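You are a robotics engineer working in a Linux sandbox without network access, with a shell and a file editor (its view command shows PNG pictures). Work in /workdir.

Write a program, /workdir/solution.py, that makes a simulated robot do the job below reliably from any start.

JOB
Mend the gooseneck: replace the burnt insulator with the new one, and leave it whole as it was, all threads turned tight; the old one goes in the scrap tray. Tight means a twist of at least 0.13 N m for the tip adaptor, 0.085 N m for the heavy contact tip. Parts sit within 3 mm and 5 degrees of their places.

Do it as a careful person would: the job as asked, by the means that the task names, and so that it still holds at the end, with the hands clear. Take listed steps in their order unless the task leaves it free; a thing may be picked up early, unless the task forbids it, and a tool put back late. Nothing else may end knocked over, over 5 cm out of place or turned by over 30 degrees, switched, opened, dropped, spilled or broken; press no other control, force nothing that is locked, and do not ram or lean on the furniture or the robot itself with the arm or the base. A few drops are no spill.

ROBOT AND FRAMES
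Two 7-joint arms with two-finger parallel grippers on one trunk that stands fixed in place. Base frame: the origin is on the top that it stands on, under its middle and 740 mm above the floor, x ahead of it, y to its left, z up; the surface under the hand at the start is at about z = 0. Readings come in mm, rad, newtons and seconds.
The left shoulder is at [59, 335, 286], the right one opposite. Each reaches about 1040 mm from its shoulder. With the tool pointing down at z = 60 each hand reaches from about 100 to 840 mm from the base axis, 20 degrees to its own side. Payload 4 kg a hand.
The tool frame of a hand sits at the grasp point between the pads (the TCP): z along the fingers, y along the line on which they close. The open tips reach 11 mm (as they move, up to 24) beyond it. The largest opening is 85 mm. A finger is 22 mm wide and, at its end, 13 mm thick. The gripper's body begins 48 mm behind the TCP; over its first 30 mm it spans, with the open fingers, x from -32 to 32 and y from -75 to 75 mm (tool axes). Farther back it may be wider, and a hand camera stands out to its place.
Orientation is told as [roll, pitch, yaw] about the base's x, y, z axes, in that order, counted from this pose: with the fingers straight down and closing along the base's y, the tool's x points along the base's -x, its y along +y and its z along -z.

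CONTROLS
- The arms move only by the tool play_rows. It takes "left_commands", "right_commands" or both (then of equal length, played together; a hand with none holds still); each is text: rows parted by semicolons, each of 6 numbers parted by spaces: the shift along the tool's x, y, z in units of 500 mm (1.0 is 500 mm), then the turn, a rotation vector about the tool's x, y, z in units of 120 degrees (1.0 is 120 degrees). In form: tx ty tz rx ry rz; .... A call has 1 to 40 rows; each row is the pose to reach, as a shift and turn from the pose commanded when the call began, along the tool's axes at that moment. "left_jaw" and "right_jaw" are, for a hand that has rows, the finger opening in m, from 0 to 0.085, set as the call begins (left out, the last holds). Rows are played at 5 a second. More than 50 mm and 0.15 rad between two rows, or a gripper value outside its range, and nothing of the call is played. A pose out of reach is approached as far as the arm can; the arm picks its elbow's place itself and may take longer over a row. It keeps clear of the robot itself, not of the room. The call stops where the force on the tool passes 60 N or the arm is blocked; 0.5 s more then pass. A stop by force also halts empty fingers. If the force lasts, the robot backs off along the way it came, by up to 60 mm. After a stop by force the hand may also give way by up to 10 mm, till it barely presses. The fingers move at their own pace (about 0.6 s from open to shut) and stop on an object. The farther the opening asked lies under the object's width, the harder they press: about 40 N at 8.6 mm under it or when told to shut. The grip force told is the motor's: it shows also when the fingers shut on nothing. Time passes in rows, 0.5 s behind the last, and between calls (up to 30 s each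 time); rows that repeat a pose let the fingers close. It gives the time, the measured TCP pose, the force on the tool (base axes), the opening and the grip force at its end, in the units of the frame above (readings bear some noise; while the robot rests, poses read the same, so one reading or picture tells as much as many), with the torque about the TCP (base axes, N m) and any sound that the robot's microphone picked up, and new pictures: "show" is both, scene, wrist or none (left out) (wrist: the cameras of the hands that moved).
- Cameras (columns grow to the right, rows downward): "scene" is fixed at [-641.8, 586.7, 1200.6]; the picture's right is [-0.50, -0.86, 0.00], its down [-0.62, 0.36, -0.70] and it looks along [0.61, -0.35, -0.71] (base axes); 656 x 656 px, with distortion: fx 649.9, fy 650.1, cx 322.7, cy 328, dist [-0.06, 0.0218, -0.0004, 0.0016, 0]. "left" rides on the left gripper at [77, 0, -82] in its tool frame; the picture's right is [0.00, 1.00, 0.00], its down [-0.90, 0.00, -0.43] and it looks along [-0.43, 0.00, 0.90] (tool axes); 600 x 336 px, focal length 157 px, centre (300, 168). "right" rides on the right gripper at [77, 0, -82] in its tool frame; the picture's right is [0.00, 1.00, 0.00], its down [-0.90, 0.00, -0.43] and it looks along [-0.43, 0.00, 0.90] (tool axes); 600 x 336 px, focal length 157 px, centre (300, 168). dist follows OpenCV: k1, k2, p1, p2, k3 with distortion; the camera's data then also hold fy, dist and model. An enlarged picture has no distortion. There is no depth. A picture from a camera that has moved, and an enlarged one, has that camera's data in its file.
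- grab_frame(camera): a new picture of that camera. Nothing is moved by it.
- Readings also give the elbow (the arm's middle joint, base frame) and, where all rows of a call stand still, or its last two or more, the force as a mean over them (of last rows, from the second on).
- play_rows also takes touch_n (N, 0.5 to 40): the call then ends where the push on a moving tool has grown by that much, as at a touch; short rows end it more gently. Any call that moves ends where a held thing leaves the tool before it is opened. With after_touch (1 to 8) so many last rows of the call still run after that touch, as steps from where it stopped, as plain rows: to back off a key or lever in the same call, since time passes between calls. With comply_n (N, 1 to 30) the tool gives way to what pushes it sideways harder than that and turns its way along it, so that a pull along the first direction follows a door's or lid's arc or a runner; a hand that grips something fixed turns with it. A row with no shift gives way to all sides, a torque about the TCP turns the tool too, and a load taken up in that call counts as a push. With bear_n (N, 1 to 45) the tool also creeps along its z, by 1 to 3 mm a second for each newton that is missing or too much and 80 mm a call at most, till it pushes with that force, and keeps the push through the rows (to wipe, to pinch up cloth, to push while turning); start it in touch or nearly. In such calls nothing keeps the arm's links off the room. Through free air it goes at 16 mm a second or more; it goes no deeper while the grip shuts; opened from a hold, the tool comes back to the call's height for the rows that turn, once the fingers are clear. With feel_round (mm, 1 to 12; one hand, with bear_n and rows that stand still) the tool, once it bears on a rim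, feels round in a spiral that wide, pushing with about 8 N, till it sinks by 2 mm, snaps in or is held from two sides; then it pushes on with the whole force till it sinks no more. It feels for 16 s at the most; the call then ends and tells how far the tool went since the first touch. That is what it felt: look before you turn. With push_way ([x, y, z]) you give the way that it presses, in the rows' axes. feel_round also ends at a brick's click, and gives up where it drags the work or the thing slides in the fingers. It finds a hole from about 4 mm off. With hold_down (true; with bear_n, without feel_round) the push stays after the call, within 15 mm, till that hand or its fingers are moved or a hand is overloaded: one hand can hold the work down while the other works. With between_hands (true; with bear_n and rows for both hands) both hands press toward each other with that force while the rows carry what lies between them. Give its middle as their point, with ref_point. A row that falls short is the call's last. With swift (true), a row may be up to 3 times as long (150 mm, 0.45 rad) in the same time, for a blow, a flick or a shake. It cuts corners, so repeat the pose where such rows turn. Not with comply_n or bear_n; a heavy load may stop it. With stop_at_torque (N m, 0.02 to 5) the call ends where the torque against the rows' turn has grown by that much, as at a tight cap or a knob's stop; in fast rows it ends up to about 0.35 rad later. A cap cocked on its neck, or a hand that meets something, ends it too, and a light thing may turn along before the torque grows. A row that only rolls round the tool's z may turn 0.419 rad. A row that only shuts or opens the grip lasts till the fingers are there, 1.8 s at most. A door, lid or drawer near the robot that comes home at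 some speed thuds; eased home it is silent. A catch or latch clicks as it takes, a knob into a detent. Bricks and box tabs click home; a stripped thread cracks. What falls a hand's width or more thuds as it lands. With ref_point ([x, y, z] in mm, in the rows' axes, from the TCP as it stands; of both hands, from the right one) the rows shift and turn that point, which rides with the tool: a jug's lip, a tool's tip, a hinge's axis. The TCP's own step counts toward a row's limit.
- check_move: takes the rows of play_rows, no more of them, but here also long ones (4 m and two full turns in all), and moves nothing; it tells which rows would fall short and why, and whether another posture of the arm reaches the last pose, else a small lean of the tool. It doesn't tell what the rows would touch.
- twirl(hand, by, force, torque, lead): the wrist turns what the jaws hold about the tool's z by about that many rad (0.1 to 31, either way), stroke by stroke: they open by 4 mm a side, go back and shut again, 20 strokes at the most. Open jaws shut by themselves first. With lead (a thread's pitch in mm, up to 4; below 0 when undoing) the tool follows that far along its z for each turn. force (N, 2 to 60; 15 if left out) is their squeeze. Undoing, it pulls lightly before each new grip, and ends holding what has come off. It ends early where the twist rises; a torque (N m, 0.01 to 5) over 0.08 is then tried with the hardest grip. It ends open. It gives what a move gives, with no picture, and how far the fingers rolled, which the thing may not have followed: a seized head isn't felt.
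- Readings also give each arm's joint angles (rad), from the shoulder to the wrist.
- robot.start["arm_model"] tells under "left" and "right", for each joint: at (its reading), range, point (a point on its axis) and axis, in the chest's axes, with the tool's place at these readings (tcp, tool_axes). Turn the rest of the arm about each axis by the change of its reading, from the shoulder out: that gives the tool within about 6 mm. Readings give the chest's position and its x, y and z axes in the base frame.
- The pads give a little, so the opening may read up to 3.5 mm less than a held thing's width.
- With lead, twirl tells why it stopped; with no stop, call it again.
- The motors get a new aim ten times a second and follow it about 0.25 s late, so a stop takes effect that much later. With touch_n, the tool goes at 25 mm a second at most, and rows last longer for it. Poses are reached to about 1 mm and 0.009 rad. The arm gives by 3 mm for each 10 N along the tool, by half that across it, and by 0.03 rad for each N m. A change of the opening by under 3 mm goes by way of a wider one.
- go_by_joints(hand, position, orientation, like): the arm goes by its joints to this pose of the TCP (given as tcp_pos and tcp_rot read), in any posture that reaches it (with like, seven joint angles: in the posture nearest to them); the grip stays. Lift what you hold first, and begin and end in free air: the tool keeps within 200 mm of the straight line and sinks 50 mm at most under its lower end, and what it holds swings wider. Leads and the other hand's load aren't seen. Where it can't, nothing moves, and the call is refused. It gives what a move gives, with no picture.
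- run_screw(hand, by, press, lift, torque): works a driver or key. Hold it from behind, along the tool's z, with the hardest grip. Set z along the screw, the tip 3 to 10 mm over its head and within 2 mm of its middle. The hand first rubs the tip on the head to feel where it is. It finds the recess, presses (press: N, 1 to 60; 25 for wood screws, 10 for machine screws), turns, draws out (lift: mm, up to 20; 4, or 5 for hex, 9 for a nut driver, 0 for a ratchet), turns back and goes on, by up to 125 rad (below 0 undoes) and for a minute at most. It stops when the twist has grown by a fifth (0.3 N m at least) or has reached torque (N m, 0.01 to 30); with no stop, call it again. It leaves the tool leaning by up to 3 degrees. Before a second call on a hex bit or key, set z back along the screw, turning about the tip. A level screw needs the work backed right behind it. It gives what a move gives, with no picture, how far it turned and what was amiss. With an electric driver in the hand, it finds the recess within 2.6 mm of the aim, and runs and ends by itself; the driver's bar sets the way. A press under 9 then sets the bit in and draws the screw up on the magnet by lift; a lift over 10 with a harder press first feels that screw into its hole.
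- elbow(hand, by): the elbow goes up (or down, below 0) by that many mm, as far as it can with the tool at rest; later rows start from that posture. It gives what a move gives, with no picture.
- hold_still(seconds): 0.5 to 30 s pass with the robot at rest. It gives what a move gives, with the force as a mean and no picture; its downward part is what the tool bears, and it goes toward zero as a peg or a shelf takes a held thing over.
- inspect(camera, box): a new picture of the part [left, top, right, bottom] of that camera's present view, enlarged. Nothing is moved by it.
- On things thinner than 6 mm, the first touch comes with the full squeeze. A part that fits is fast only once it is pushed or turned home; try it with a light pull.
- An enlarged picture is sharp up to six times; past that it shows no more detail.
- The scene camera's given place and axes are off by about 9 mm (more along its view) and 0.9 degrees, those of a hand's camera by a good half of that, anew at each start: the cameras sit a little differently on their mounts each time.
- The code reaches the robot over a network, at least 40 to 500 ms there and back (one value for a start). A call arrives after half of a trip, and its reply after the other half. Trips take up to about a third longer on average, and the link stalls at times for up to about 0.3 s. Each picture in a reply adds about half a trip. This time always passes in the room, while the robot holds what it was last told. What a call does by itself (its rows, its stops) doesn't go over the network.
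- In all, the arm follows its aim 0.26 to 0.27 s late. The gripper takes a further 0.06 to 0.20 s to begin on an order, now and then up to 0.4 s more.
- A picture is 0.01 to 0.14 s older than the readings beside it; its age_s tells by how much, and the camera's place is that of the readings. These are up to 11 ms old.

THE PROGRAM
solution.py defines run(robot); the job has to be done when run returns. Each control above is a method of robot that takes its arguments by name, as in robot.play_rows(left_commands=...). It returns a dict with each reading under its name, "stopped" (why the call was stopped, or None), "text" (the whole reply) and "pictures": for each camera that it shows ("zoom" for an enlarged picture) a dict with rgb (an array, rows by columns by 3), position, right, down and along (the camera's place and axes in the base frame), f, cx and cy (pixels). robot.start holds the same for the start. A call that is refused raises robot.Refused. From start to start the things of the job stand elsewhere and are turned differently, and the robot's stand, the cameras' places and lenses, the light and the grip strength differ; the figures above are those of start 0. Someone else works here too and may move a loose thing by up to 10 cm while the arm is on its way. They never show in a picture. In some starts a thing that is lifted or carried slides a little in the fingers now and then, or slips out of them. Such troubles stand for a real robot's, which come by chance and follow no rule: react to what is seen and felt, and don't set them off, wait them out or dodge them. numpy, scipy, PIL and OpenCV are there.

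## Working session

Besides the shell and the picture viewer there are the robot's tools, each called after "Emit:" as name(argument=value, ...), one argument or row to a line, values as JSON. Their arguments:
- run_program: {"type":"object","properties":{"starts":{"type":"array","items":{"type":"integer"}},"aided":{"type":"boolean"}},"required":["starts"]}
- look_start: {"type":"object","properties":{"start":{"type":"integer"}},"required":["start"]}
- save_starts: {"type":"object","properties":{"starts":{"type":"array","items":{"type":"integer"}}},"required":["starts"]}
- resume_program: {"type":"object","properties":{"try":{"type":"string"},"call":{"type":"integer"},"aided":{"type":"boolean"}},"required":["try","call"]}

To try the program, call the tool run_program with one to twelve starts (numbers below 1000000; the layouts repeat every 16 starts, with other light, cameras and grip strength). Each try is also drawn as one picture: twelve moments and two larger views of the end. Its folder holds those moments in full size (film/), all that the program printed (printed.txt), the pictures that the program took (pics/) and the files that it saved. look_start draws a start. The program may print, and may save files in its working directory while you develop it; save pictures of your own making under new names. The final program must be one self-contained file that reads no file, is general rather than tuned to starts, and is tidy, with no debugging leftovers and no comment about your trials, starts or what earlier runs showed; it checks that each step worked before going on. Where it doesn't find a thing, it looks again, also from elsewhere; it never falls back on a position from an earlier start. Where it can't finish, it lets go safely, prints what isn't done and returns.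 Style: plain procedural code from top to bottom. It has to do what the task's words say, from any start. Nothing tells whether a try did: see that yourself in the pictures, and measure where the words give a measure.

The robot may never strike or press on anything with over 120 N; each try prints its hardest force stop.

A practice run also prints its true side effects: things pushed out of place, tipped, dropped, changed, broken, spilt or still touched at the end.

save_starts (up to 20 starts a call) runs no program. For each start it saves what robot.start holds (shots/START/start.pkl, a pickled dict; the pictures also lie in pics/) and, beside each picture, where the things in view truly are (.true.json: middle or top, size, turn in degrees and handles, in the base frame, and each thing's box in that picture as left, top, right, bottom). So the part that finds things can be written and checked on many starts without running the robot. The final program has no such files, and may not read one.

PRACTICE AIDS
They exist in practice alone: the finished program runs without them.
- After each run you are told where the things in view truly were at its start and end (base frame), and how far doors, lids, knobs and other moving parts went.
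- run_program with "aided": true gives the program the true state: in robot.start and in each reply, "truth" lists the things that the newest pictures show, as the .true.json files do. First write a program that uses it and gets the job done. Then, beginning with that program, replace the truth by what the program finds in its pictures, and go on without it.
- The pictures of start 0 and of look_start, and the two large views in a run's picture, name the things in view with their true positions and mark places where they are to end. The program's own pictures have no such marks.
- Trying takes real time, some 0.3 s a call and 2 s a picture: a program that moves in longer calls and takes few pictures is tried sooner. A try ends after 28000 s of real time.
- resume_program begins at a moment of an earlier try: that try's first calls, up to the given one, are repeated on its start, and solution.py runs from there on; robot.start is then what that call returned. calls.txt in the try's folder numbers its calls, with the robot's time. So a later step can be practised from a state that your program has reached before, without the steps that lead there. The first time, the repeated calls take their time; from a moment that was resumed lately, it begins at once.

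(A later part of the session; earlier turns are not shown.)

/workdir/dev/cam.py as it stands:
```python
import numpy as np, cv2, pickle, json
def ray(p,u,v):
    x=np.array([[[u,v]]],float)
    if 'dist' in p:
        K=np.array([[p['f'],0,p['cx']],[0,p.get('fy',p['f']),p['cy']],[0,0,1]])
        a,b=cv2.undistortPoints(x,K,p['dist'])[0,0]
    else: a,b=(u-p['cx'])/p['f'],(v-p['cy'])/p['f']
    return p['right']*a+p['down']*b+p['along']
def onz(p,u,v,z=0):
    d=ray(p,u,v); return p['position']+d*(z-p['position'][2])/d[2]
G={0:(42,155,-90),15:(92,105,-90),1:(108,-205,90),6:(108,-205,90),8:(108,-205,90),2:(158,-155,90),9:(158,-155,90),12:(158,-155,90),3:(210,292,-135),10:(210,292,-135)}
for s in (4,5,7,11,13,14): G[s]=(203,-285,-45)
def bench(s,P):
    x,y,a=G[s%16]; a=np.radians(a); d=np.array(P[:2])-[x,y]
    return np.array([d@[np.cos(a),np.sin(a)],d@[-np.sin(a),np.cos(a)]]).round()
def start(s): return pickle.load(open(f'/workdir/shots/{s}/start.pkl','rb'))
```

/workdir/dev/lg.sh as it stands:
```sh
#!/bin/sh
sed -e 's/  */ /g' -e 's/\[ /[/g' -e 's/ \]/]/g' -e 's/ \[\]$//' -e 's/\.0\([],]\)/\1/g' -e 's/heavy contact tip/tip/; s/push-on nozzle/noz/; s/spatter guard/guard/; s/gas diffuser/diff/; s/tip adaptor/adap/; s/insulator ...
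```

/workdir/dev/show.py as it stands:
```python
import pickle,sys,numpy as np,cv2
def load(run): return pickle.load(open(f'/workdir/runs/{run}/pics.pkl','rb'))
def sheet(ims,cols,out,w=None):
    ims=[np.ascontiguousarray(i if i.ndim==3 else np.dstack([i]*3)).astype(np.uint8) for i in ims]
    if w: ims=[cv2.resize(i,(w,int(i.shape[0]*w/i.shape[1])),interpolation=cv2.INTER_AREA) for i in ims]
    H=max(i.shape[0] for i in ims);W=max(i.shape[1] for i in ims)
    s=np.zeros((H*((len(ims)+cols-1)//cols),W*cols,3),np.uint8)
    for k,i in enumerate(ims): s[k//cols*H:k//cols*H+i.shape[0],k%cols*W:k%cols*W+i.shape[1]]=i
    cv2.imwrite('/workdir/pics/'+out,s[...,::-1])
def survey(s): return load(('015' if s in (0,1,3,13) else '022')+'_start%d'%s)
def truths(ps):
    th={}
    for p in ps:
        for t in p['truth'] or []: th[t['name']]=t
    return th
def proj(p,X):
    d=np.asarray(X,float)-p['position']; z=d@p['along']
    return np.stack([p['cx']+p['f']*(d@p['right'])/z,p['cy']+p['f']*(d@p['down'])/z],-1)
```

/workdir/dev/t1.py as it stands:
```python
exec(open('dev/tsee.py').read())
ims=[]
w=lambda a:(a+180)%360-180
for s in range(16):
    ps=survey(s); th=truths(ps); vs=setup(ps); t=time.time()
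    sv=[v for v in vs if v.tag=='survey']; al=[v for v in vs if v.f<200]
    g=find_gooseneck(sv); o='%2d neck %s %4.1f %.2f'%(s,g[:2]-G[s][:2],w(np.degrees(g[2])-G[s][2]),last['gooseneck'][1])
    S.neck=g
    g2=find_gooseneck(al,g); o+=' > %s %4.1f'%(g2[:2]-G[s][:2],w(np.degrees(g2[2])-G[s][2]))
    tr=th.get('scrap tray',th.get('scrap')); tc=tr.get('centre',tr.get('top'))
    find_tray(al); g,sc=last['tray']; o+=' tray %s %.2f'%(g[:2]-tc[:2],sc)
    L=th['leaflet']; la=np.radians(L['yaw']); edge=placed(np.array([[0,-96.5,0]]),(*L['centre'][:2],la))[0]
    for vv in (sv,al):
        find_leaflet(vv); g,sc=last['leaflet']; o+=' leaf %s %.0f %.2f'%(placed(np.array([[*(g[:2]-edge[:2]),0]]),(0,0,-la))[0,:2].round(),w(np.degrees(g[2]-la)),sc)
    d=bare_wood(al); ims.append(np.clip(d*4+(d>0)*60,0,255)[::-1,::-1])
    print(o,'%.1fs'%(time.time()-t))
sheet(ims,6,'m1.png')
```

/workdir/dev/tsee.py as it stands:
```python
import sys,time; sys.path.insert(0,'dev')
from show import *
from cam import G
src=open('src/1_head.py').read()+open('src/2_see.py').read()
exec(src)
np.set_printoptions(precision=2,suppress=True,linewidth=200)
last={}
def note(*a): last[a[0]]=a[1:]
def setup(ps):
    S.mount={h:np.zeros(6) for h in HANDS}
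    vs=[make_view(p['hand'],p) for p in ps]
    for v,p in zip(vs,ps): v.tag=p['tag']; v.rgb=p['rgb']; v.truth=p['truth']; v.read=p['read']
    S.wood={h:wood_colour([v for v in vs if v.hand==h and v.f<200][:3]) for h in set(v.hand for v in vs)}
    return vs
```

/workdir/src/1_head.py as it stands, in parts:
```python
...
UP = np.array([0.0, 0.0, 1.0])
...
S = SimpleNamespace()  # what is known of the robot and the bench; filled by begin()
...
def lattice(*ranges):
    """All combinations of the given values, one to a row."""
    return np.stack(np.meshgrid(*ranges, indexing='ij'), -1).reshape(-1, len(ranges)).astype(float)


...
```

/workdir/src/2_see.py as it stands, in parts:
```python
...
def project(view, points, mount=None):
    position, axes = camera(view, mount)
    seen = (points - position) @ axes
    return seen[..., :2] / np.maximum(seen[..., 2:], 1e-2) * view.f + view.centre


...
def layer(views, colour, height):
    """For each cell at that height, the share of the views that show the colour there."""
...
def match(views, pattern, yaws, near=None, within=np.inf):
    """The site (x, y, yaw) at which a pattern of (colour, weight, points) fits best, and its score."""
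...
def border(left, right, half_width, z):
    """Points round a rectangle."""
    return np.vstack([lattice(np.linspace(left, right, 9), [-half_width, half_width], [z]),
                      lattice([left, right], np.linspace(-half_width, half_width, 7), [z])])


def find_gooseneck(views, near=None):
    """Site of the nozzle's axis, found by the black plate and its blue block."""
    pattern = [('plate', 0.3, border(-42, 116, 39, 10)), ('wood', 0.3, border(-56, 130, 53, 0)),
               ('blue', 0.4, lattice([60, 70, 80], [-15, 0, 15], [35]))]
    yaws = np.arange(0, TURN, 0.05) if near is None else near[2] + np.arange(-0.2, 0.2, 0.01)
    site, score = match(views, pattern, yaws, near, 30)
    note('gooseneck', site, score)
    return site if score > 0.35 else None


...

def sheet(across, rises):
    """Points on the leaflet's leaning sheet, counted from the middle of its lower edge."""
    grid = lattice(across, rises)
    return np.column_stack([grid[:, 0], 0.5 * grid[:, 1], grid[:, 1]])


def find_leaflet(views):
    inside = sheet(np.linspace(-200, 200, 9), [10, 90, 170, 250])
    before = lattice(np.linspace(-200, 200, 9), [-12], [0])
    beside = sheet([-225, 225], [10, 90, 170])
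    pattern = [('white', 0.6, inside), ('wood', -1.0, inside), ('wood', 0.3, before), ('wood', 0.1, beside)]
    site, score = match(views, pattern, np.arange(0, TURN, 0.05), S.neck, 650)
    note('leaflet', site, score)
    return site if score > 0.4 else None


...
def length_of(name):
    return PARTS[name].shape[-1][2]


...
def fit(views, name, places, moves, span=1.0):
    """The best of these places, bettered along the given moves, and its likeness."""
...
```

View /workdir/pics/s0.png

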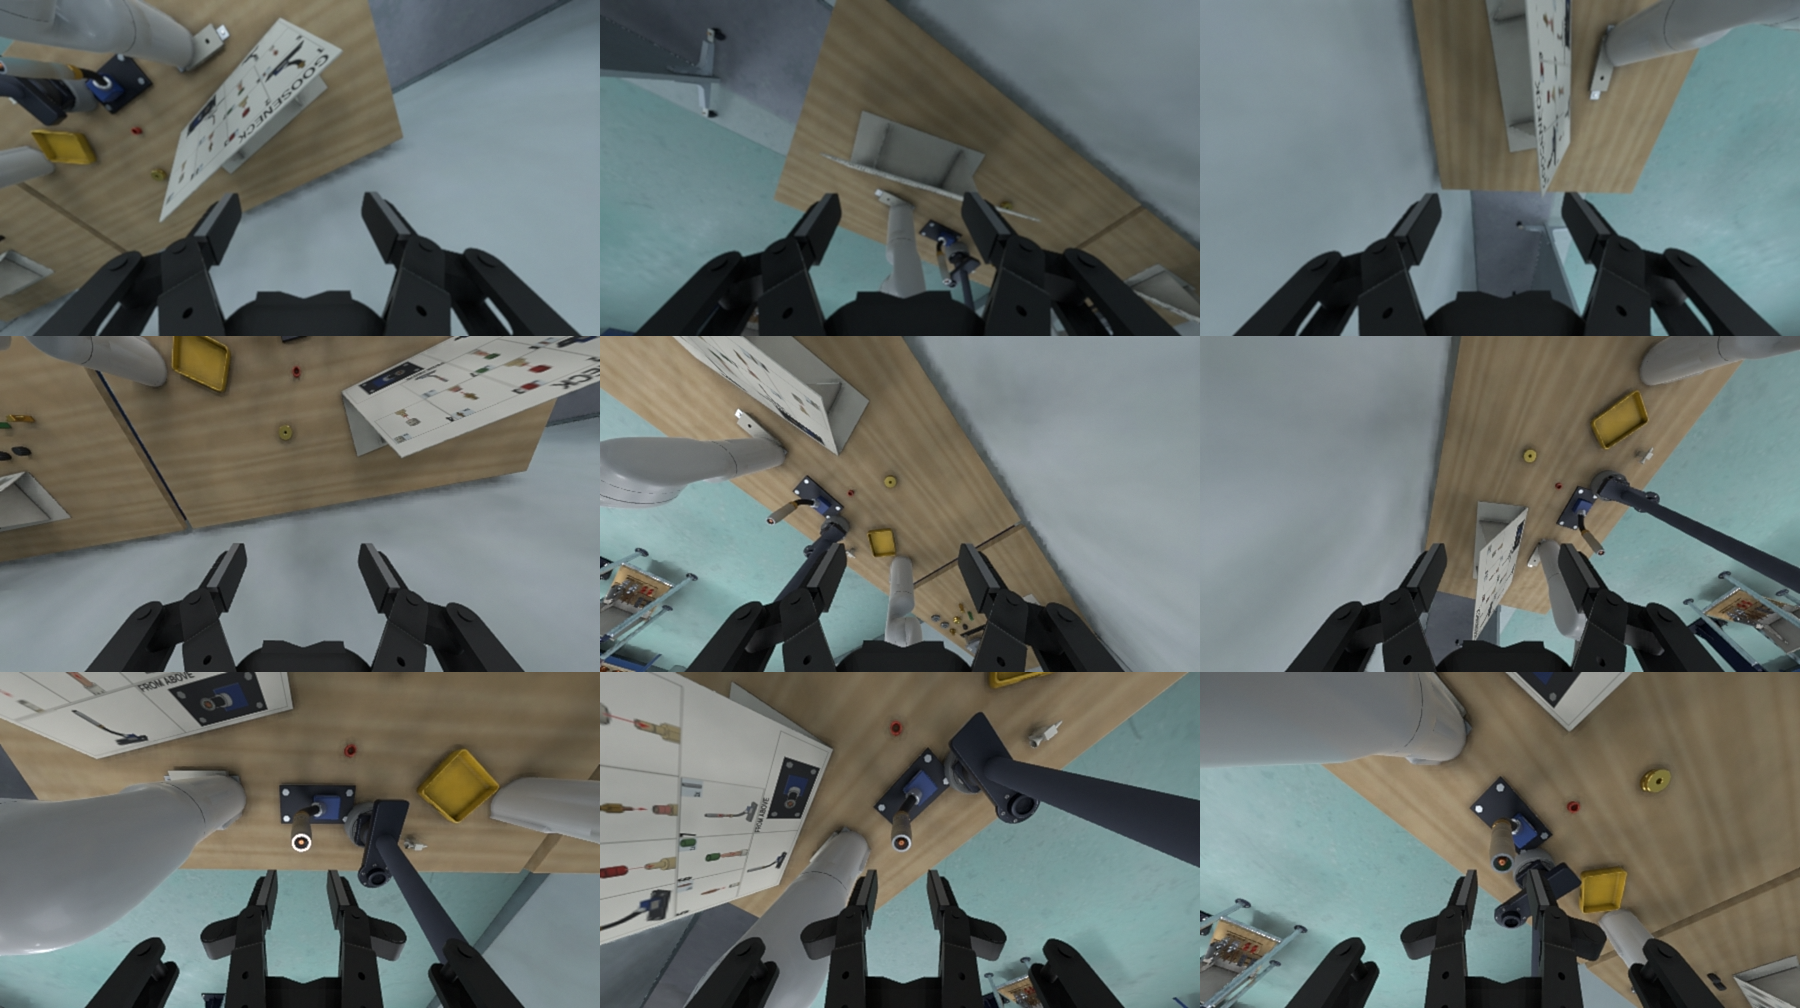

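```bash
cd /workdir && sed -i 's/^def sheet(across, rises)/def on_sheet(across, rises)/; s/= sheet(/= on_sheet(/' src/2_see.py && cat > dev/t2.py <<'E'
exec(open('dev/tsee.py').read())
ims=[]
for s in (0,15,1,4):
    ps=survey(s); th=truths(ps); vs=setup(ps)
    sv=[v for v in vs if v.tag=='survey']
    g=find_gooseneck(sv); print(s,g,last['gooseneck'][1],G[s])
    S.neck=g
    im=np.dstack([layer(sv,'wood',0),layer(sv,'plate',10),layer(sv,'blue',35)])*255
    ims.append(cv2.resize(im[::-1,::-1],None,fx=1.5,fy=1.5))
    im=np.dstack([layer(sv,'wood',0),layer(sv,'white',10),layer(sv,'white',170)])*255
    ims.append(cv2.resize(im[::-1,::-1],None,fx=1.5,fy=1.5))
sheet(ims,4,'m1.png')
E
python3 dev/t2.py
```

```text
0 [100.    40.     2.45] 0.5563666 (42, 155, -90)
15 [ 90.   110.     4.85] 0.58875823 (92, 105, -90)
1 [ 110.   -200.      1.65] 0.6648915 (108, -205, 90)
4 [ 200.  -285.     5.5] 0.71751 (203, -285, -45)
```

View /workdir/pics/m1.png

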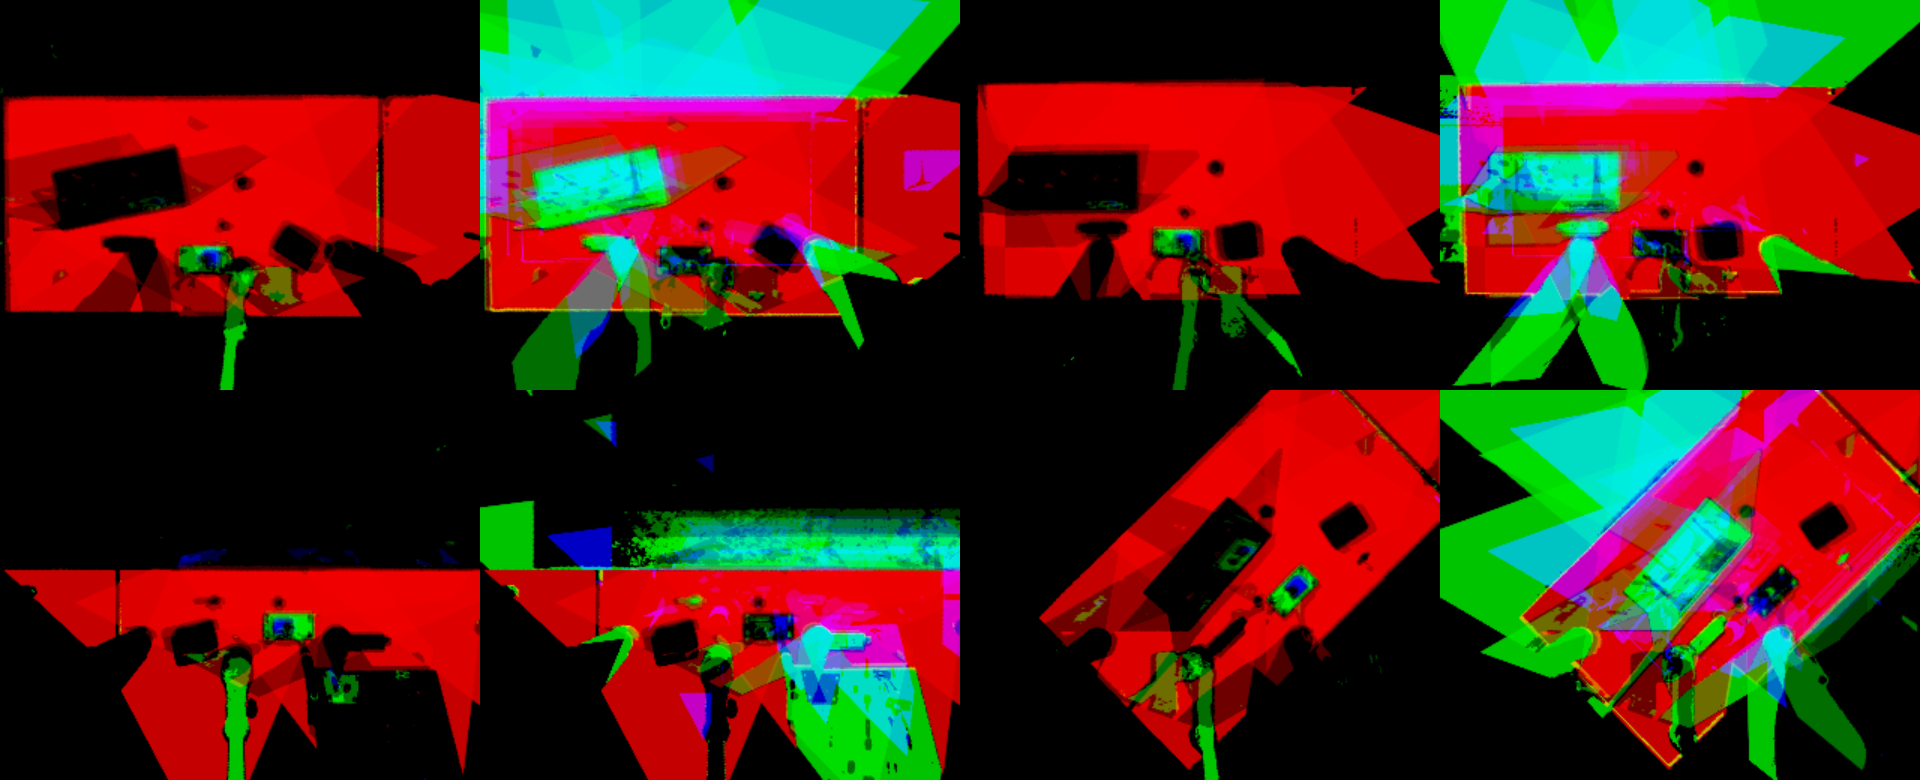

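```bash
cd /workdir && cat > /tmp/a.py <<'E'
exec(open('dev/tsee.py').read())
from cam import bench
w=lambda a:(a+180)%360-180
for s in range(16):
    th=truths(survey(s)); o='%2d '%s
    for n in ('leaflet','scrap tray','insulator','inlet guide','grooved drive roll'):
        t=th.get(n)
        o+=' | %s %s %4.0f'%(n[:4],bench(s,t['centre']),w(t['yaw']-G[s][2])) if t else ' | - '
    o+=' mast %s L %s R %s'%(bench(s,(0,0)),bench(s,(60,330)),bench(s,(60,-330)))
    print(o)
E
python3 /tmp/a.py
```

```text
 0  | leaf [-243.  230.]   12 | scra [334.  40.]  -34 | insu [ 97. 111.]   -5 | inle [280. -90.]   -2 | groo [160. 250.]   -6 mast [155. -42.] L [-175.   18.] R [485.  18.]
 1  | leaf [-241.  242.]    1 | scra [340.  36.]   13 | insu [ 70. -82.]  -56 | inle [280. -90.]   -2 | groo [160. 250.]   -6 mast [205. 108.] L [535.  48.] R [-125.   48.]
 2  | leaf [-128.  328.]  -15 | scra [319. 111.]  -15 | insu [ -22. -100.] -175 | inle [280. -90.]   -2 | groo [160. 250.]   -6 mast [155. 158.] L [485.  98.] R [-175.   98.]
 3  | leaf [-202.  300.]  -15 | scra [180. 128.]   13 | insu [ 13. 120.]  -73 | inle [280. -91.]   -2 | groo [160. 250.]   -6 mast [355.  58.] L [  79. -133.] R [546. 334.]
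 4  | leaf [-100.  264.]    4 | scra [308.  30.]  -11 | insu [-64.  64.] -155 | inle [280. -91.]   -2 | groo [160. 250.]   -6 mast [-345.   58.] L [-536.  334.] R [ -69. -133.]
 5  | leaf [-97. 334.]    5 | scra [301. 145.]   29 | insu [ 16. 130.]   42 | inle [280. -91.]   -2 | groo [160. 250.]   -6 mast [-345.   58.] L [-536.  334.] R [ -69. -133.]
 6  | leaf [-200.  254.]    5 | scra [348.  22.]   -4 | insu [21. 80.]  131 | inle [280. -90.]   -2 | groo [160. 250.]   -6 mast [205. 108.] L [535.  48.] R [-125.   48.]
 7  | leaf [-164.  310.]    6 | scra [208.  99.]   30 | insu [-45.  78.]  100 | inle [280. -91.]   -2 | groo [160. 250.]   -6 mast [-345.   58.] L [-536.  334.] R [ -69. -133.]
 8  | leaf [-153.  237.]   -7 | scra [334.   2.]   -2 | insu [99. 91.]   38 | inle [280. -90.]   -2 | groo [160. 250.]   -6 mast [205. 108.] L [535.  48.] R [-125.   48.]
 9  | leaf [-115.  342.]  -10 | scra [332.  62.]  -34 | insu [34. 94.]  100 | inle [280. -90.]   -2 | groo [160. 250.]   -6 mast [155. 158.] L [485.  98.] R [-175.   98.]
10  | leaf [-199.  289.]   -7 | scra [223. 127.]    0 | insu [221. -33.]  -18 | inle [280. -91.]   -2 | groo [160. 250.]   -6 mast [355.  58.] L [  79. -133.] R [546. 334.]
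11  | leaf [-165.  315.]   15 | scra [249.  79.]   39 | insu [-68. -25.] -101 | inle [280. -91.]   -2 | groo [160. 250.]   -6 mast [-345.   58.] L [-536.  334.] R [ -69. -133.]
12  | leaf [-183.  272.]    1 | scra [327. 107.]   20 | insu [  75. -150.]  -60 | inle [280. -90.]   -2 | groo [160. 250.]   -6 mast [155. 158.] L [485.  98.] R [-175.   98.]
13  | leaf [-187.  255.]    3 | scra [209. 104.]    5 | insu [-19.  73.] -180 | inle [280. -91.]   -2 | groo [160. 250.]   -6 mast [-345.   58.] L [-536.  334.] R [ -69. -133.]
14  | leaf [-131.  354.]   12 | scra [195. 130.]  -19 | insu [202. -47.] -104 | inle [280. -91.]   -2 | groo [160. 250.]   -6 mast [-345.   58.] L [-536.  334.] R [ -69. -133.]
15  | leaf [-309.  198.]    0 | scra [234.   8.] -173 | insu [ 56. 103.]  103 | inle [280. -90.]   -2 | groo [160. 250.]   -6 mast [105. -92.] L [-225.  -32.] R [435. -32.]
```

```bash
cd /workdir && python3 - <<'E'
s=open('src/2_see.py').read()
s=s.replace("""    pattern = [('plate', 0.3, border(-42, 116, 39, 10)), ('wood', 0.3, border(-56, 130, 53, 0)),
               ('blue', 0.4, lattice([60, 70, 80], [-15, 0, 15], [35]))]""","""    rim = border(-40, 114, 37, 10)
    pattern = [('plate', 0.3, rim), ('wood', -0.6, rim), ('wood', 0.3, border(-56, 130, 53, 0)),
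               ('blue', 0.4, lattice([60, 70, 80], [-15, 0, 15], [35]))]""")
s=s.replace("match(views, pattern, np.arange(0, TURN, 0.05), S.neck, 650)","match(views, pattern, S.neck[2] + np.arange(-0.6, 0.6, 0.03), S.neck, 480)")
open('src/2_see.py','w').write(s)
E
python3 dev/t1.py
```

```text
 0 neck [ -7. -10.] -0.7 0.52 > [-7.  0.] -0.7 tray [-2. -1.] 0.79 leaf [-9. 15.] -2 0.60 leaf [ 5. 12.] -4 0.60 4.5s
 1 neck [2. 5.]  4.5 0.57 > [-3.  5.] -0.0 tray [-7. 10.] 0.77 leaf [-6. -7.] 0 0.54 leaf [14. -8.] 0 0.55 3.4s
 2 neck [2. 0.]  1.7 0.68 > [ 2. -5.]  0.5 tray [-2.  1.] 0.79 leaf [13.  2.] 3 0.52 leaf [ 3. -1.] -1 0.56 3.2s
 3 neck [ 5. -2.] -4.4 0.61 > [0. 3.] -0.4 tray [7. 1.] 0.94 leaf [2. 0.] 0 0.79 leaf [-9.  1.] -1 0.80 3.7s
 4 neck [2. 0.]  0.1 0.69 > [2. 0.]  0.1 tray [ 3. -3.] 0.91 leaf [-5. -3.] 1 0.57 leaf [-8.  1.] 1 0.62 3.6s
 5 neck [2. 5.]  0.1 0.70 > [-3.  5.]  0.1 tray [2. 0.] 0.90 leaf [-9.  4.] -1 0.75 leaf [-9.  4.] -1 0.76 3.5s
 6 neck [ 2. -5.]  1.7 0.68 > [ 2. -5.] -0.0 tray [-1. -3.] 0.84 leaf [11. -6.] 0 0.64 leaf [-9. -4.] -2 0.66 3.2s
 7 neck [-3.  5.]  0.1 0.70 > [-3.  5.]  0.1 tray [0. 2.] 0.88 leaf [-14.   1.] -1 0.70 leaf [-14.   1.] -1 0.74 3.4s
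 8 neck [ 2. -5.]  1.7 0.68 > [ 2. -5.]  0.5 tray [-1.  1.] 0.89 leaf [ 0. -3.] 0 0.73 leaf [ 5. -3.] 2 0.73 3.4s
 9 neck [ 2. -5.]  4.5 0.63 > [ 2. -5.]  0.5 tray [-6.  3.] 0.81 leaf [ 81. -76.] 47 0.40 leaf [-4.  5.] -1 0.46 3.3s
10 neck [0. 3.] -1.5 0.66 > [0. 3.] -0.4 tray [-2. -5.] 0.86 leaf [-0. -1.] 0 0.79 leaf [-4.  2.] 0 0.78 3.6s
11 neck [-3.  5.]  0.1 0.79 > [-3.  5.] -1.0 tray [0. 5.] 0.94 leaf [-3.  4.] -1 0.85 leaf [-3.  4.] -1 0.85 3.2s
12 neck [-3. -5.]  1.7 0.59 > [-3. -5.] -0.0 tray [-6.  3.] 0.72 leaf [-4.  3.] 1 0.70 leaf [-4.  3.] 1 0.71 4.1s
13 neck [2. 0.]  0.1 0.71 > [-3.  0.]  2.4 tray [1. 4.] 0.89 leaf [-4.  3.] -1 0.74 leaf [-4.  3.] -1 0.79 3.4s
14 neck [-8.  0.]  0.1 0.59 > [-3.  0.]  0.1 tray [ 2. -4.] 0.81 leaf [ 9. -2.] 0 0.74 leaf [7. 2.] 0 0.75 3.3s
15 neck [3. 5.] -0.7 0.56 > [-2.  5.] -0.1 tray [0. 4.] 0.85 leaf [-16.   7.] -1 0.60 leaf [-36.   2.] -1 0.63 3.6s
```

View /workdir/pics/m1.png

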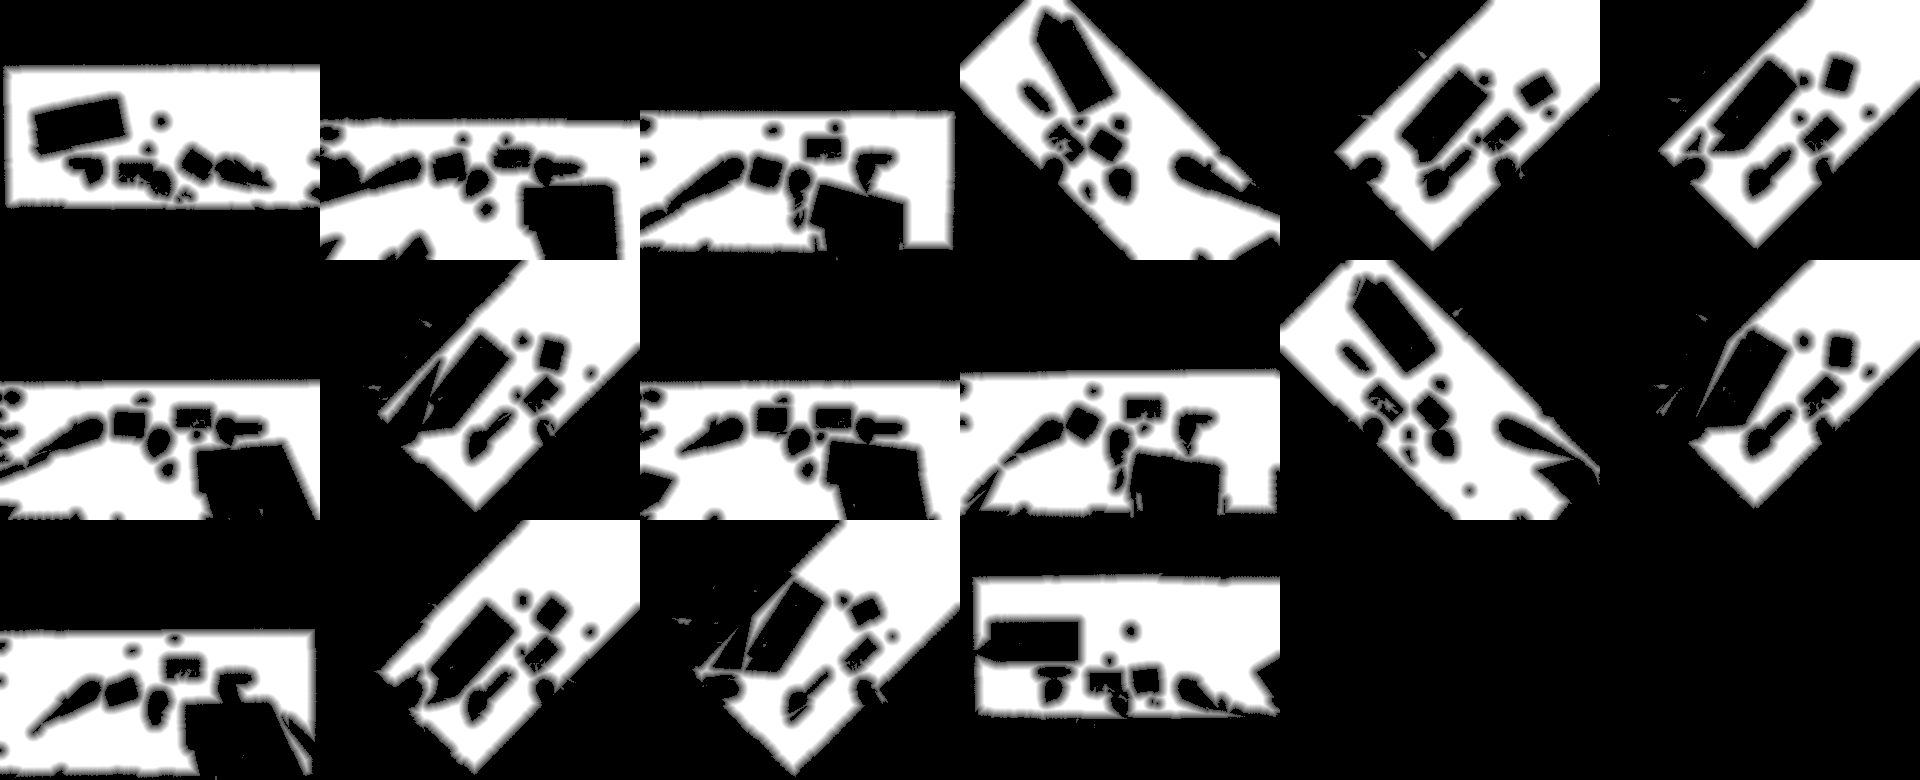

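```bash
cd /workdir && cat >> src/2_see.py <<'E'


def around(place, reach, step):
    """Places on a square about this one."""
    shifts = np.arange(-reach, reach + 0.01, step)
    return place + lattice(shifts, shifts, [0], [0], [0])


def calibrate(views, name, places):
    """Sets the camera's mount from views of one standing part, which each of them saw at a
    place of its own. Gives the part's true place and the largest misfit that is left."""
    top = UP * length_of(name)
    pixels = [project(view, place[:3] + top) for view, place in zip(views, places)]

    def misfit(guess):
        point = np.r_[guess[:2], places[0][2]] + top
        errors = [(project(view, point, guess[2:]) - pixel) / view.f * np.linalg.norm(point - view.position)
                  for view, pixel in zip(views, pixels)]
        return np.r_[np.ravel(errors), 0.2 * guess[2:5] / 3.5, 0.2 * guess[5:] / 0.006]

    result = least_squares(misfit, np.r_[places[0][:2], np.zeros(6)], x_scale=[1] * 5 + [0.005] * 3)
    S.mount[views[0].hand] = result.x[2:]
    return np.r_[result.x[:2], places[0][2:]], np.abs(result.fun[:-6]).max()
E
cat > dev/t3.py <<'E'
exec(open('dev/tsee.py').read())
SL=[[1,0,0,0,0],[0,1,0,0,0]]
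for s in range(16):
    ps=survey(s); th=truths(ps); vs=setup(ps); t=time.time()
    zs=[v for v in vs if v.f>200]; N=np.r_[th['push-on nozzle']['centre'][:2],125,0,0]
    r=[fit([v],'nozzle',around(N+[5,-4,0,0,0],20,1),SL) for v in zs]
    p,e=calibrate(zs,'nozzle',[x[0] for x in r])
    r2=[fit([v],'nozzle',around(p,2,1),SL) for v in zs]
    p2,e2=calibrate(zs,'nozzle',[x[0] for x in r2])
    print(s,np.array([x[1] for x in r]),(p-N)[:2],'%.2f'%e,(p2-N)[:2],'%.2f'%e2,S.mount[zs[0].hand]*[1,1,1,1e3,1e3,1e3],'%.1fs'%(time.time()-t))
E
python3 dev/t3.py
```

```text
0 [0.99 0.95 0.84 0.99 0.94] [-0.49 -0.36] 0.18 [-0.48 -0.35] 0.14 [-1.99 -6.22 -0.15  3.71 -1.95 -0.39] 0.8s
1 [0.74 0.62 0.66 0.72 0.57] [-0.25  0.33] 0.19 [-0.41  0.23] 0.22 [ 4.57  1.16 -1.13 -0.09 10.03  3.45] 0.5s
2 [0.86 0.78 0.83 0.87 0.76] [-0.47 -0.73] 0.24 [-0.43 -0.77] 0.19 [ 1.2  -2.04 -2.05  3.19 -0.66 -0.88] 0.6s
3 [0.94 0.89 0.7  0.9  0.82] [ 0.14 -0.25] 0.17 [ 0.29 -0.21] 0.14 [ 4.47  2.71 -3.58  2.04 -2.03 -2.08] 0.7s
4 [0.99 0.98 0.86 0.97 0.95] [-0.6   0.78] 0.16 [-0.55  0.73] 0.10 [ 0.18 -0.6   2.64 -1.82  0.99  0.41] 0.7s
5 [0.82 0.77 0.59 0.67 0.58] [-0.62  0.63] 0.30 [-0.47  0.63] 0.16 [ 1.22 -0.56 -5.48  5.39  2.37  0.77] 0.6s
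6 [0.71 0.57 0.57 0.69 0.44] [-0.54 -0.41] 0.13 [-0.54 -0.41] 0.01 [-0.92  2.47  1.11 -2.14 -0.44  0.03] 0.5s
7 [0.99 0.97 0.81 0.98 0.92] [-0.71  0.95] 0.34 [-0.68  1.01] 0.29 [-1.63 -3.82 -2.41  3.2   4.47  2.67] 0.6s
8 [0.88 0.77 0.83 0.81 0.7 ] [0.06 0.4 ] 0.23 [0.06 0.43] 0.26 [-1.79 -0.5   2.94 -1.58 -0.34  0.26] 0.6s
9 [0.75 0.71 0.6  0.59 0.5 ] [ 0.94 -0.61] 0.44 [ 0.77 -0.56] 0.31 [  4.86  -3.3    7.15  -1.18 -10.93  -5.66] 0.7s
10 [0.98 0.96 0.75 0.89 0.9 ] [ 0.09 -0.31] 0.16 [ 0.07 -0.34] 0.16 [-1.53  1.09  5.43 -4.58 -1.26 -0.34] 0.6s
11 [0.96 0.88 0.71 0.89 0.7 ] [-0.58  0.88] 0.10 [-0.58  0.88] 0.03 [-2.83 -1.53 -2.79  3.14  0.5   1.01] 0.7s
12 [0.73 0.72 0.54 0.57 0.51] [-0.85  1.27] 0.84 [-0.92  0.46] 0.15 [-3.63 -1.09  9.67 -5.91  3.01  2.44] 0.7s
13 [0.99 0.99 0.86 0.98 0.98] [-0.65 -0.69] 0.11 [-0.65 -0.66] 0.16 [-0.94 -2.77  1.29  0.72  2.65  1.77] 0.5s
14 [0.95 0.94 0.57 0.68 0.63] [-1.17  0.51] 0.54 [-0.96  0.21] 0.20 [ 1.12 -3.51  6.92 -3.06  3.1   1.2 ] 0.5s
15 [0.93 0.67 0.72 0.77 0.63] [-0.44  0.52] 0.12 [-0.35  0.48] 0.20 [ 3.83 -3.67 -6.54  7.08  0.92 -0.65] 0.5s
```

```bash
cd /workdir && cat dev/lg2.sh; cat dev/feel.py; ls runs; grep -E " (break|undo|pulltest|do|tighten|insert|push|pull|stand|set) " runs/017_start34/log.txt | sed -E 's/err \[[^]]*\] \[[^]]*\]//' | cut -c1-230
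```

```text
#!/bin/sh
/workdir/dev/lg.sh "$1" | sed -e 's/"stopped in row \([0-9]*\).*as much as was asked[^"]*"/TOUCH/' -e 's/; burnt ins \[[^]]*\] [-0-9.]* [0-9]*//' -e "s/; the commanded pose is now the measured one//; s/the left tool went since the first touch/went/; s/stopped in row [0-9]* (left hand): //" -e 's/ err \[[^]]*\]//'
def feel_test(h, N, z_over, z_home, names, offsets, wide=4, bear=10):
    for off in offsets:
        play(h, [at(h, x=N[0] + off[0], y=N[1] + off[1], z=z_over)] * 2, step=10, tag='over %s' % (off,))
        play(h, [at(h, z=z_home - 2)], step=2, touch_n=3, tag='touch')
        if tool(h)[0][2] > z_home + 1.5:
            play(h, [at(h)] * 3, bear_n=bear, feel_round=wide, tag='feel')
        snap(h, 'x'); T(*names)
        play(h, [at(h, z=z_over)], step=5, tag='out')
002_start1
003_start15
004_start4
005_start14
006_start14
007_start14
008_start14
009_start14
010_start14
011_start14
012_start14
013_start14
014_start0
014_start1
014_start13
014_start3
015_start0
015_start1
015_start13
015_start3
016_start2
017_start12
017_start18
017_start25
017_start28
017_start34
017_start9
018_start18
019_start34
020_start34
021_start34
022_start10
022_start11
022_start12
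022_start14
022_start15
022_start2
022_start4
022_start5
022_start6
022_start7
022_start8
022_start9
24.8 pull [ 157.3 -156.   205.3]  F [-0.4, -0.4, -1.3] M [-0.02, 0.05, 0.06] w 27.5 ['heard: pop']
32.1 set [250.2 -60.2  65.7]  F [-0.2, -0.8, -0.2] M [0.01, 0.02, -0.02] w 27.5 ["stopped in row 7 (left hand): the force on the tool changed by as much as was asked; the commanded pose now lies on the row's line, as far along as 
49.8 set [249.9  29.8  26. ]  F [1.4, 0.5, 0.5] M [0.0, -0.04, 0.03] w 20.1 ["stopped in row 7 (left hand): the force on the tool changed by as much as was asked; the commanded pose now lies on the row's line, as far along as the 
70.0 break [ 157.5 -154.9  165.6]  F [-0.1, 0.3, -0.1] M [0.07, -0.06, -0.01] w 19.1 []
71.6 break [ 157.5 -154.9  165.6]  F [0.6, -0.8, -0.4] M [-0.03, -0.02, 0.02] w 19.1 []
72.5 break [ 157.6 -155.   165.6]  F [-0.1, -0.7, -3.2] M [-0.02, 0.0, 0.0] w 19.1 []
73.4 break [ 157.6 -155.   165.6]  F [0.7, -0.5, -4.0] M [-0.04, -0.03, -0.02] w 19.1 []
81.8 undo [ 159.  -154.8  203.1]  F [2.5, 0.5, 0.9] M [-0.09, -0.05, -0.03] w 12.0 []
89.7 undo [ 159.2 -155.3  203.1]  F [3.9, 0.1, 1.1] M [0.07, 0.06, 0.0] w 12.0 []
96.5 undo [ 159.1 -155.2  202.8]  F [3.2, 3.4, -0.2] M [-0.06, -0.04, -0.03] w 11.9 []
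103.9 undo [ 159.1 -155.   203. ]  F [3.6, 1.8, -1.1] M [-0.09, -0.01, -0.01] w 12.2 []
111.2 undo [ 158.6 -155.   203.3]  F [3.1, 1.9, -1.2] M [-0.03, 0.02, 0.0] w 11.9 []
118.0 undo [ 157.7 -155.5  203.8]  F [2.4, 2.2, 1.0] M [0.13, -0.14, 0.01] w 11.9 []
125.1 undo [ 157.8 -155.2  203.6]  F [3.0, 0.2, -0.5] M [0.02, -0.15, 0.0] w 11.9 []
131.7 undo [ 157.9 -155.1  203.3]  F [2.6, 1.6, 0.6] M [0.11, -0.11, 0.01] w 12.0 []
132.8 pulltest [ 157.5 -155.   205.7]  F [2.2, 0.8, -1.0] M [0.04, -0.05, 0.01] w 12.0 []
142.6 stand [250.7  30.2  72.1]  F [0.6, 0.2, 0.6] M [0.02, 0.0, 0.05] w 12.0 ["stopped in row 11 (left hand): the force on the tool changed by as much as was asked; the commanded pose now lies on the row's line, as far along as t
161.8 set [175.6  65.2  26.8]  F [-0.1, -0.5, -0.1] M [0.0, 0.03, 0.0] w 20.9 ["stopped in row 6 (left hand): the force on the tool changed by as much as was asked; the commanded pose now lies on the row's line, as far along as th
184.9 insert [ 157.8 -154.9  156. ]  F [2.5, -0.1, -0.3] M [0.0, -0.08, -0.01] w 20.6 ["stopped in row 12 (left hand): the force on the tool changed by as much as was asked; the commanded pose now lies on the row's line, as far al
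207.1 insert [ 158.6 -155.1  201.9]  F [-0.6, 0.7, 0.6] M [0.03, -0.02, 0.02] w 12.0 ["stopped in row 9 (left hand): the force on the tool changed by as much as was asked; the commanded pose now lies on the row's line, as far alon
215.9 do [ 158.  -154.9  201.3]  F [-0.9, 2.4, 0.7] M [0.18, -0.02, -0.02] w 12.3 []
226.8 do [ 157.9 -154.7  200.7]  F [-1.2, 2.2, 1.4] M [0.18, 0.0, 0.01] w 12.0 []
237.5 do [ 158.1 -154.8  199.7]  F [-0.7, 2.9, 0.1] M [-0.05, -0.02, -0.03] w 12.2 []
248.3 do [ 158.1 -154.6  199.2]  F [-1.6, 3.2, 1.2] M [-0.02, 0.01, 0.0] w 12.0 []
258.8 do [ 158.  -154.8  198.4]  F [-0.3, 1.8, 0.3] M [0.03, -0.03, 0.02] w 11.8 []
269.5 do [ 158.  -154.6  197.9]  F [-1.3, 3.0, 0.3] M [-0.01, -0.02, -0.02] w 11.9 []
276.0 do [ 157.9 -155.1  197.6]  F [0.9, 0.4, 0.4] M [0.0, 0.02, -0.07] w 12.1 ['stopped in row 3 (left hand): the torque grew by the amount asked; the commanded pose is now the measured one']
277.1 tighten [ 157.9 -155.1  197.6]  F [-0.6, 0.1, 0.4] M [-0.01, 0.02, 0.13] w 12.1 []
277.9 tighten [ 157.9 -155.1  197.6]  F [0.3, 0.4, 0.4] M [0.0, -0.06, 0.11] w 12.1 []
278.8 tighten [ 157.9 -155.1  197.6]  F [0.0, -0.3, 0.4] M [-0.01, -0.05, 0.14] w 12.1 []
279.7 tighten [ 158.  -155.1  197.6]  F [-2.3, 0.2, 0.5] M [-0.01, 0.04, 0.15] w 12.1 []
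280.6 tighten [ 158.  -155.   197.6]  F [-1.2, 0.4, 0.3] M [0.05, -0.02, 0.24] w 12.6 []
281.5 tighten [ 158.  -155.   197.6]  F [0.4, 0.8, -0.1] M [-0.02, -0.02, 0.3] w 12.6 []
306.2 insert [ 158.2 -155.2  196.2]  F [-0.4, -0.4, 0.6] M [-0.01, -0.01, -0.01] w 20.4 ["stopped in row 21 (left hand): the force on the tool changed by as much as was asked; the commanded pose now lies on the row's line, as far 
329.7 insert [ 157.8 -155.7  190.3]  F [0.6, 0.2, 0.5] M [0.02, -0.02, 0.01] w 27.6 ["stopped in row 30 (left hand): the force on the tool changed by as much as was asked; the commanded pose now lies on the row's line, as far alon
330.8 push [ 158.1 -155.7  190.1]  F [-1.9, -0.1, 2.9] M [0.01, 0.1, 0.02] w 27.6 []
331.6 push [ 157.2 -155.5  189.2]  F [-2.1, 3.2, 5.2] M [0.06, 0.02, -0.02] w 27.6 ['heard: snap']
332.5 push [ 157.2 -155.5  189.2]  F [-3.0, 1.8, 6.3] M [0.04, 0.01, -0.04] w 27.6 []
333.4 push [ 157.2 -155.5  189.2]  F [-3.5, 3.4, 11.2] M [0.07, 0.0, 0.03] w 27.6 []
334.2 push [ 157.2 -155.5  189.2]  F [-2.5, 4.3, 12.6] M [0.12, -0.01, 0.0] w 27.6 []
335.1 push [ 157.2 -155.5  189.1]  F [-3.8, 6.2, 15.8] M [0.14, 0.0, -0.05] w 27.6 []
```

```bash
cd /workdir && cat runs/0{16,17,18,19,20,21}*/log.txt runs/0{08,09,10,11,12,13}*/printed.txt 2>/dev/null | grep -oE "[\"'](stopped|the |heard|row|left hand|it )[^\[]*" | sed -E 's/-?[0-9]+(\.[0-9]+)?/N/g' | sort | uniq -c | sort -rn | cut -c1-420 | head -30; python3 - <<'E'
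import pickle
s=pickle.load(open('shots/0/start.pkl','rb'))
print(s.keys()); 
for j in s['arm_model']['left']['joints'] if isinstance(s['arm_model']['left'],dict) and 'joints' in s['arm_model']['left'] else s['arm_model']['left']: print(j)
print({k:v for k,v in s['pictures']['left'].items() if k!='rgb'})
E
```

```text
     54 "stopped in row N (left hand): the force on the tool changed by as much as was asked; the commanded pose now lies on the row's line, as far along as the tool got"]
     10 'the left tool went since the first touch: 
     10 'stopped in row N (left hand): it sank and bears again, or is held from two sides; the commanded pose is now the measured one']
      7 'heard: pop']
      5 'stopped in row N (left hand): the torque grew by the amount asked; the commanded pose is now the measured one']
      4 'heard: thud']
      2 'heard: snap', "stopped in row N (left hand): the force on the tool changed by as much as was asked; the commanded pose now lies on the row's line, as far along as the tool got"]
      1 'stopped in row N (left hand): the force on the tool passed its limit at N N (the readings are from after the stop); the commanded pose is now the measured one']
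      1 'heard: thud', 'stopped in row N (left hand): the held thing left the tool; the commanded pose is now the measured one']
      1 'heard: snap']
      1 'heard: snap', 'stops so far: N, the hardest at N N', "stopped in row N (left hand): the force on the tool changed by as much as was asked; the commanded pose now lies on the row's line, as far along as the tool got"]
dict_keys(['stopped', 'text', 'time_s', 'left_tcp_pos', 'left_tcp_rot', 'left_force', 'left_moment', 'left_grip_width', 'left_grasp_force', 'left_joint angles', 'left_elbow', 'right_tcp_pos', 'right_tcp_rot', 'right_force', 'right_moment', 'right_grip_width', 'right_grasp_force', 'right_joint angles', 'right_elbow', 'chest position', 'chest axes', 'pictures', 'arm_model'])
at
range
point
axis
slides
tcp
tool_axes
{'position': array([284.1, 516. , 498.5]), 'right': array([ 9.e-04,  1.e+00, -1.e-03]), 'down': array([ 9.028e-01, -4.000e-04,  4.300e-01]), 'along': array([ 0.43  , -0.0013, -0.9028]), 'f': 157.1, 'cx': 300.0, 'cy': 168.0, 'age_s': 0.108}
```

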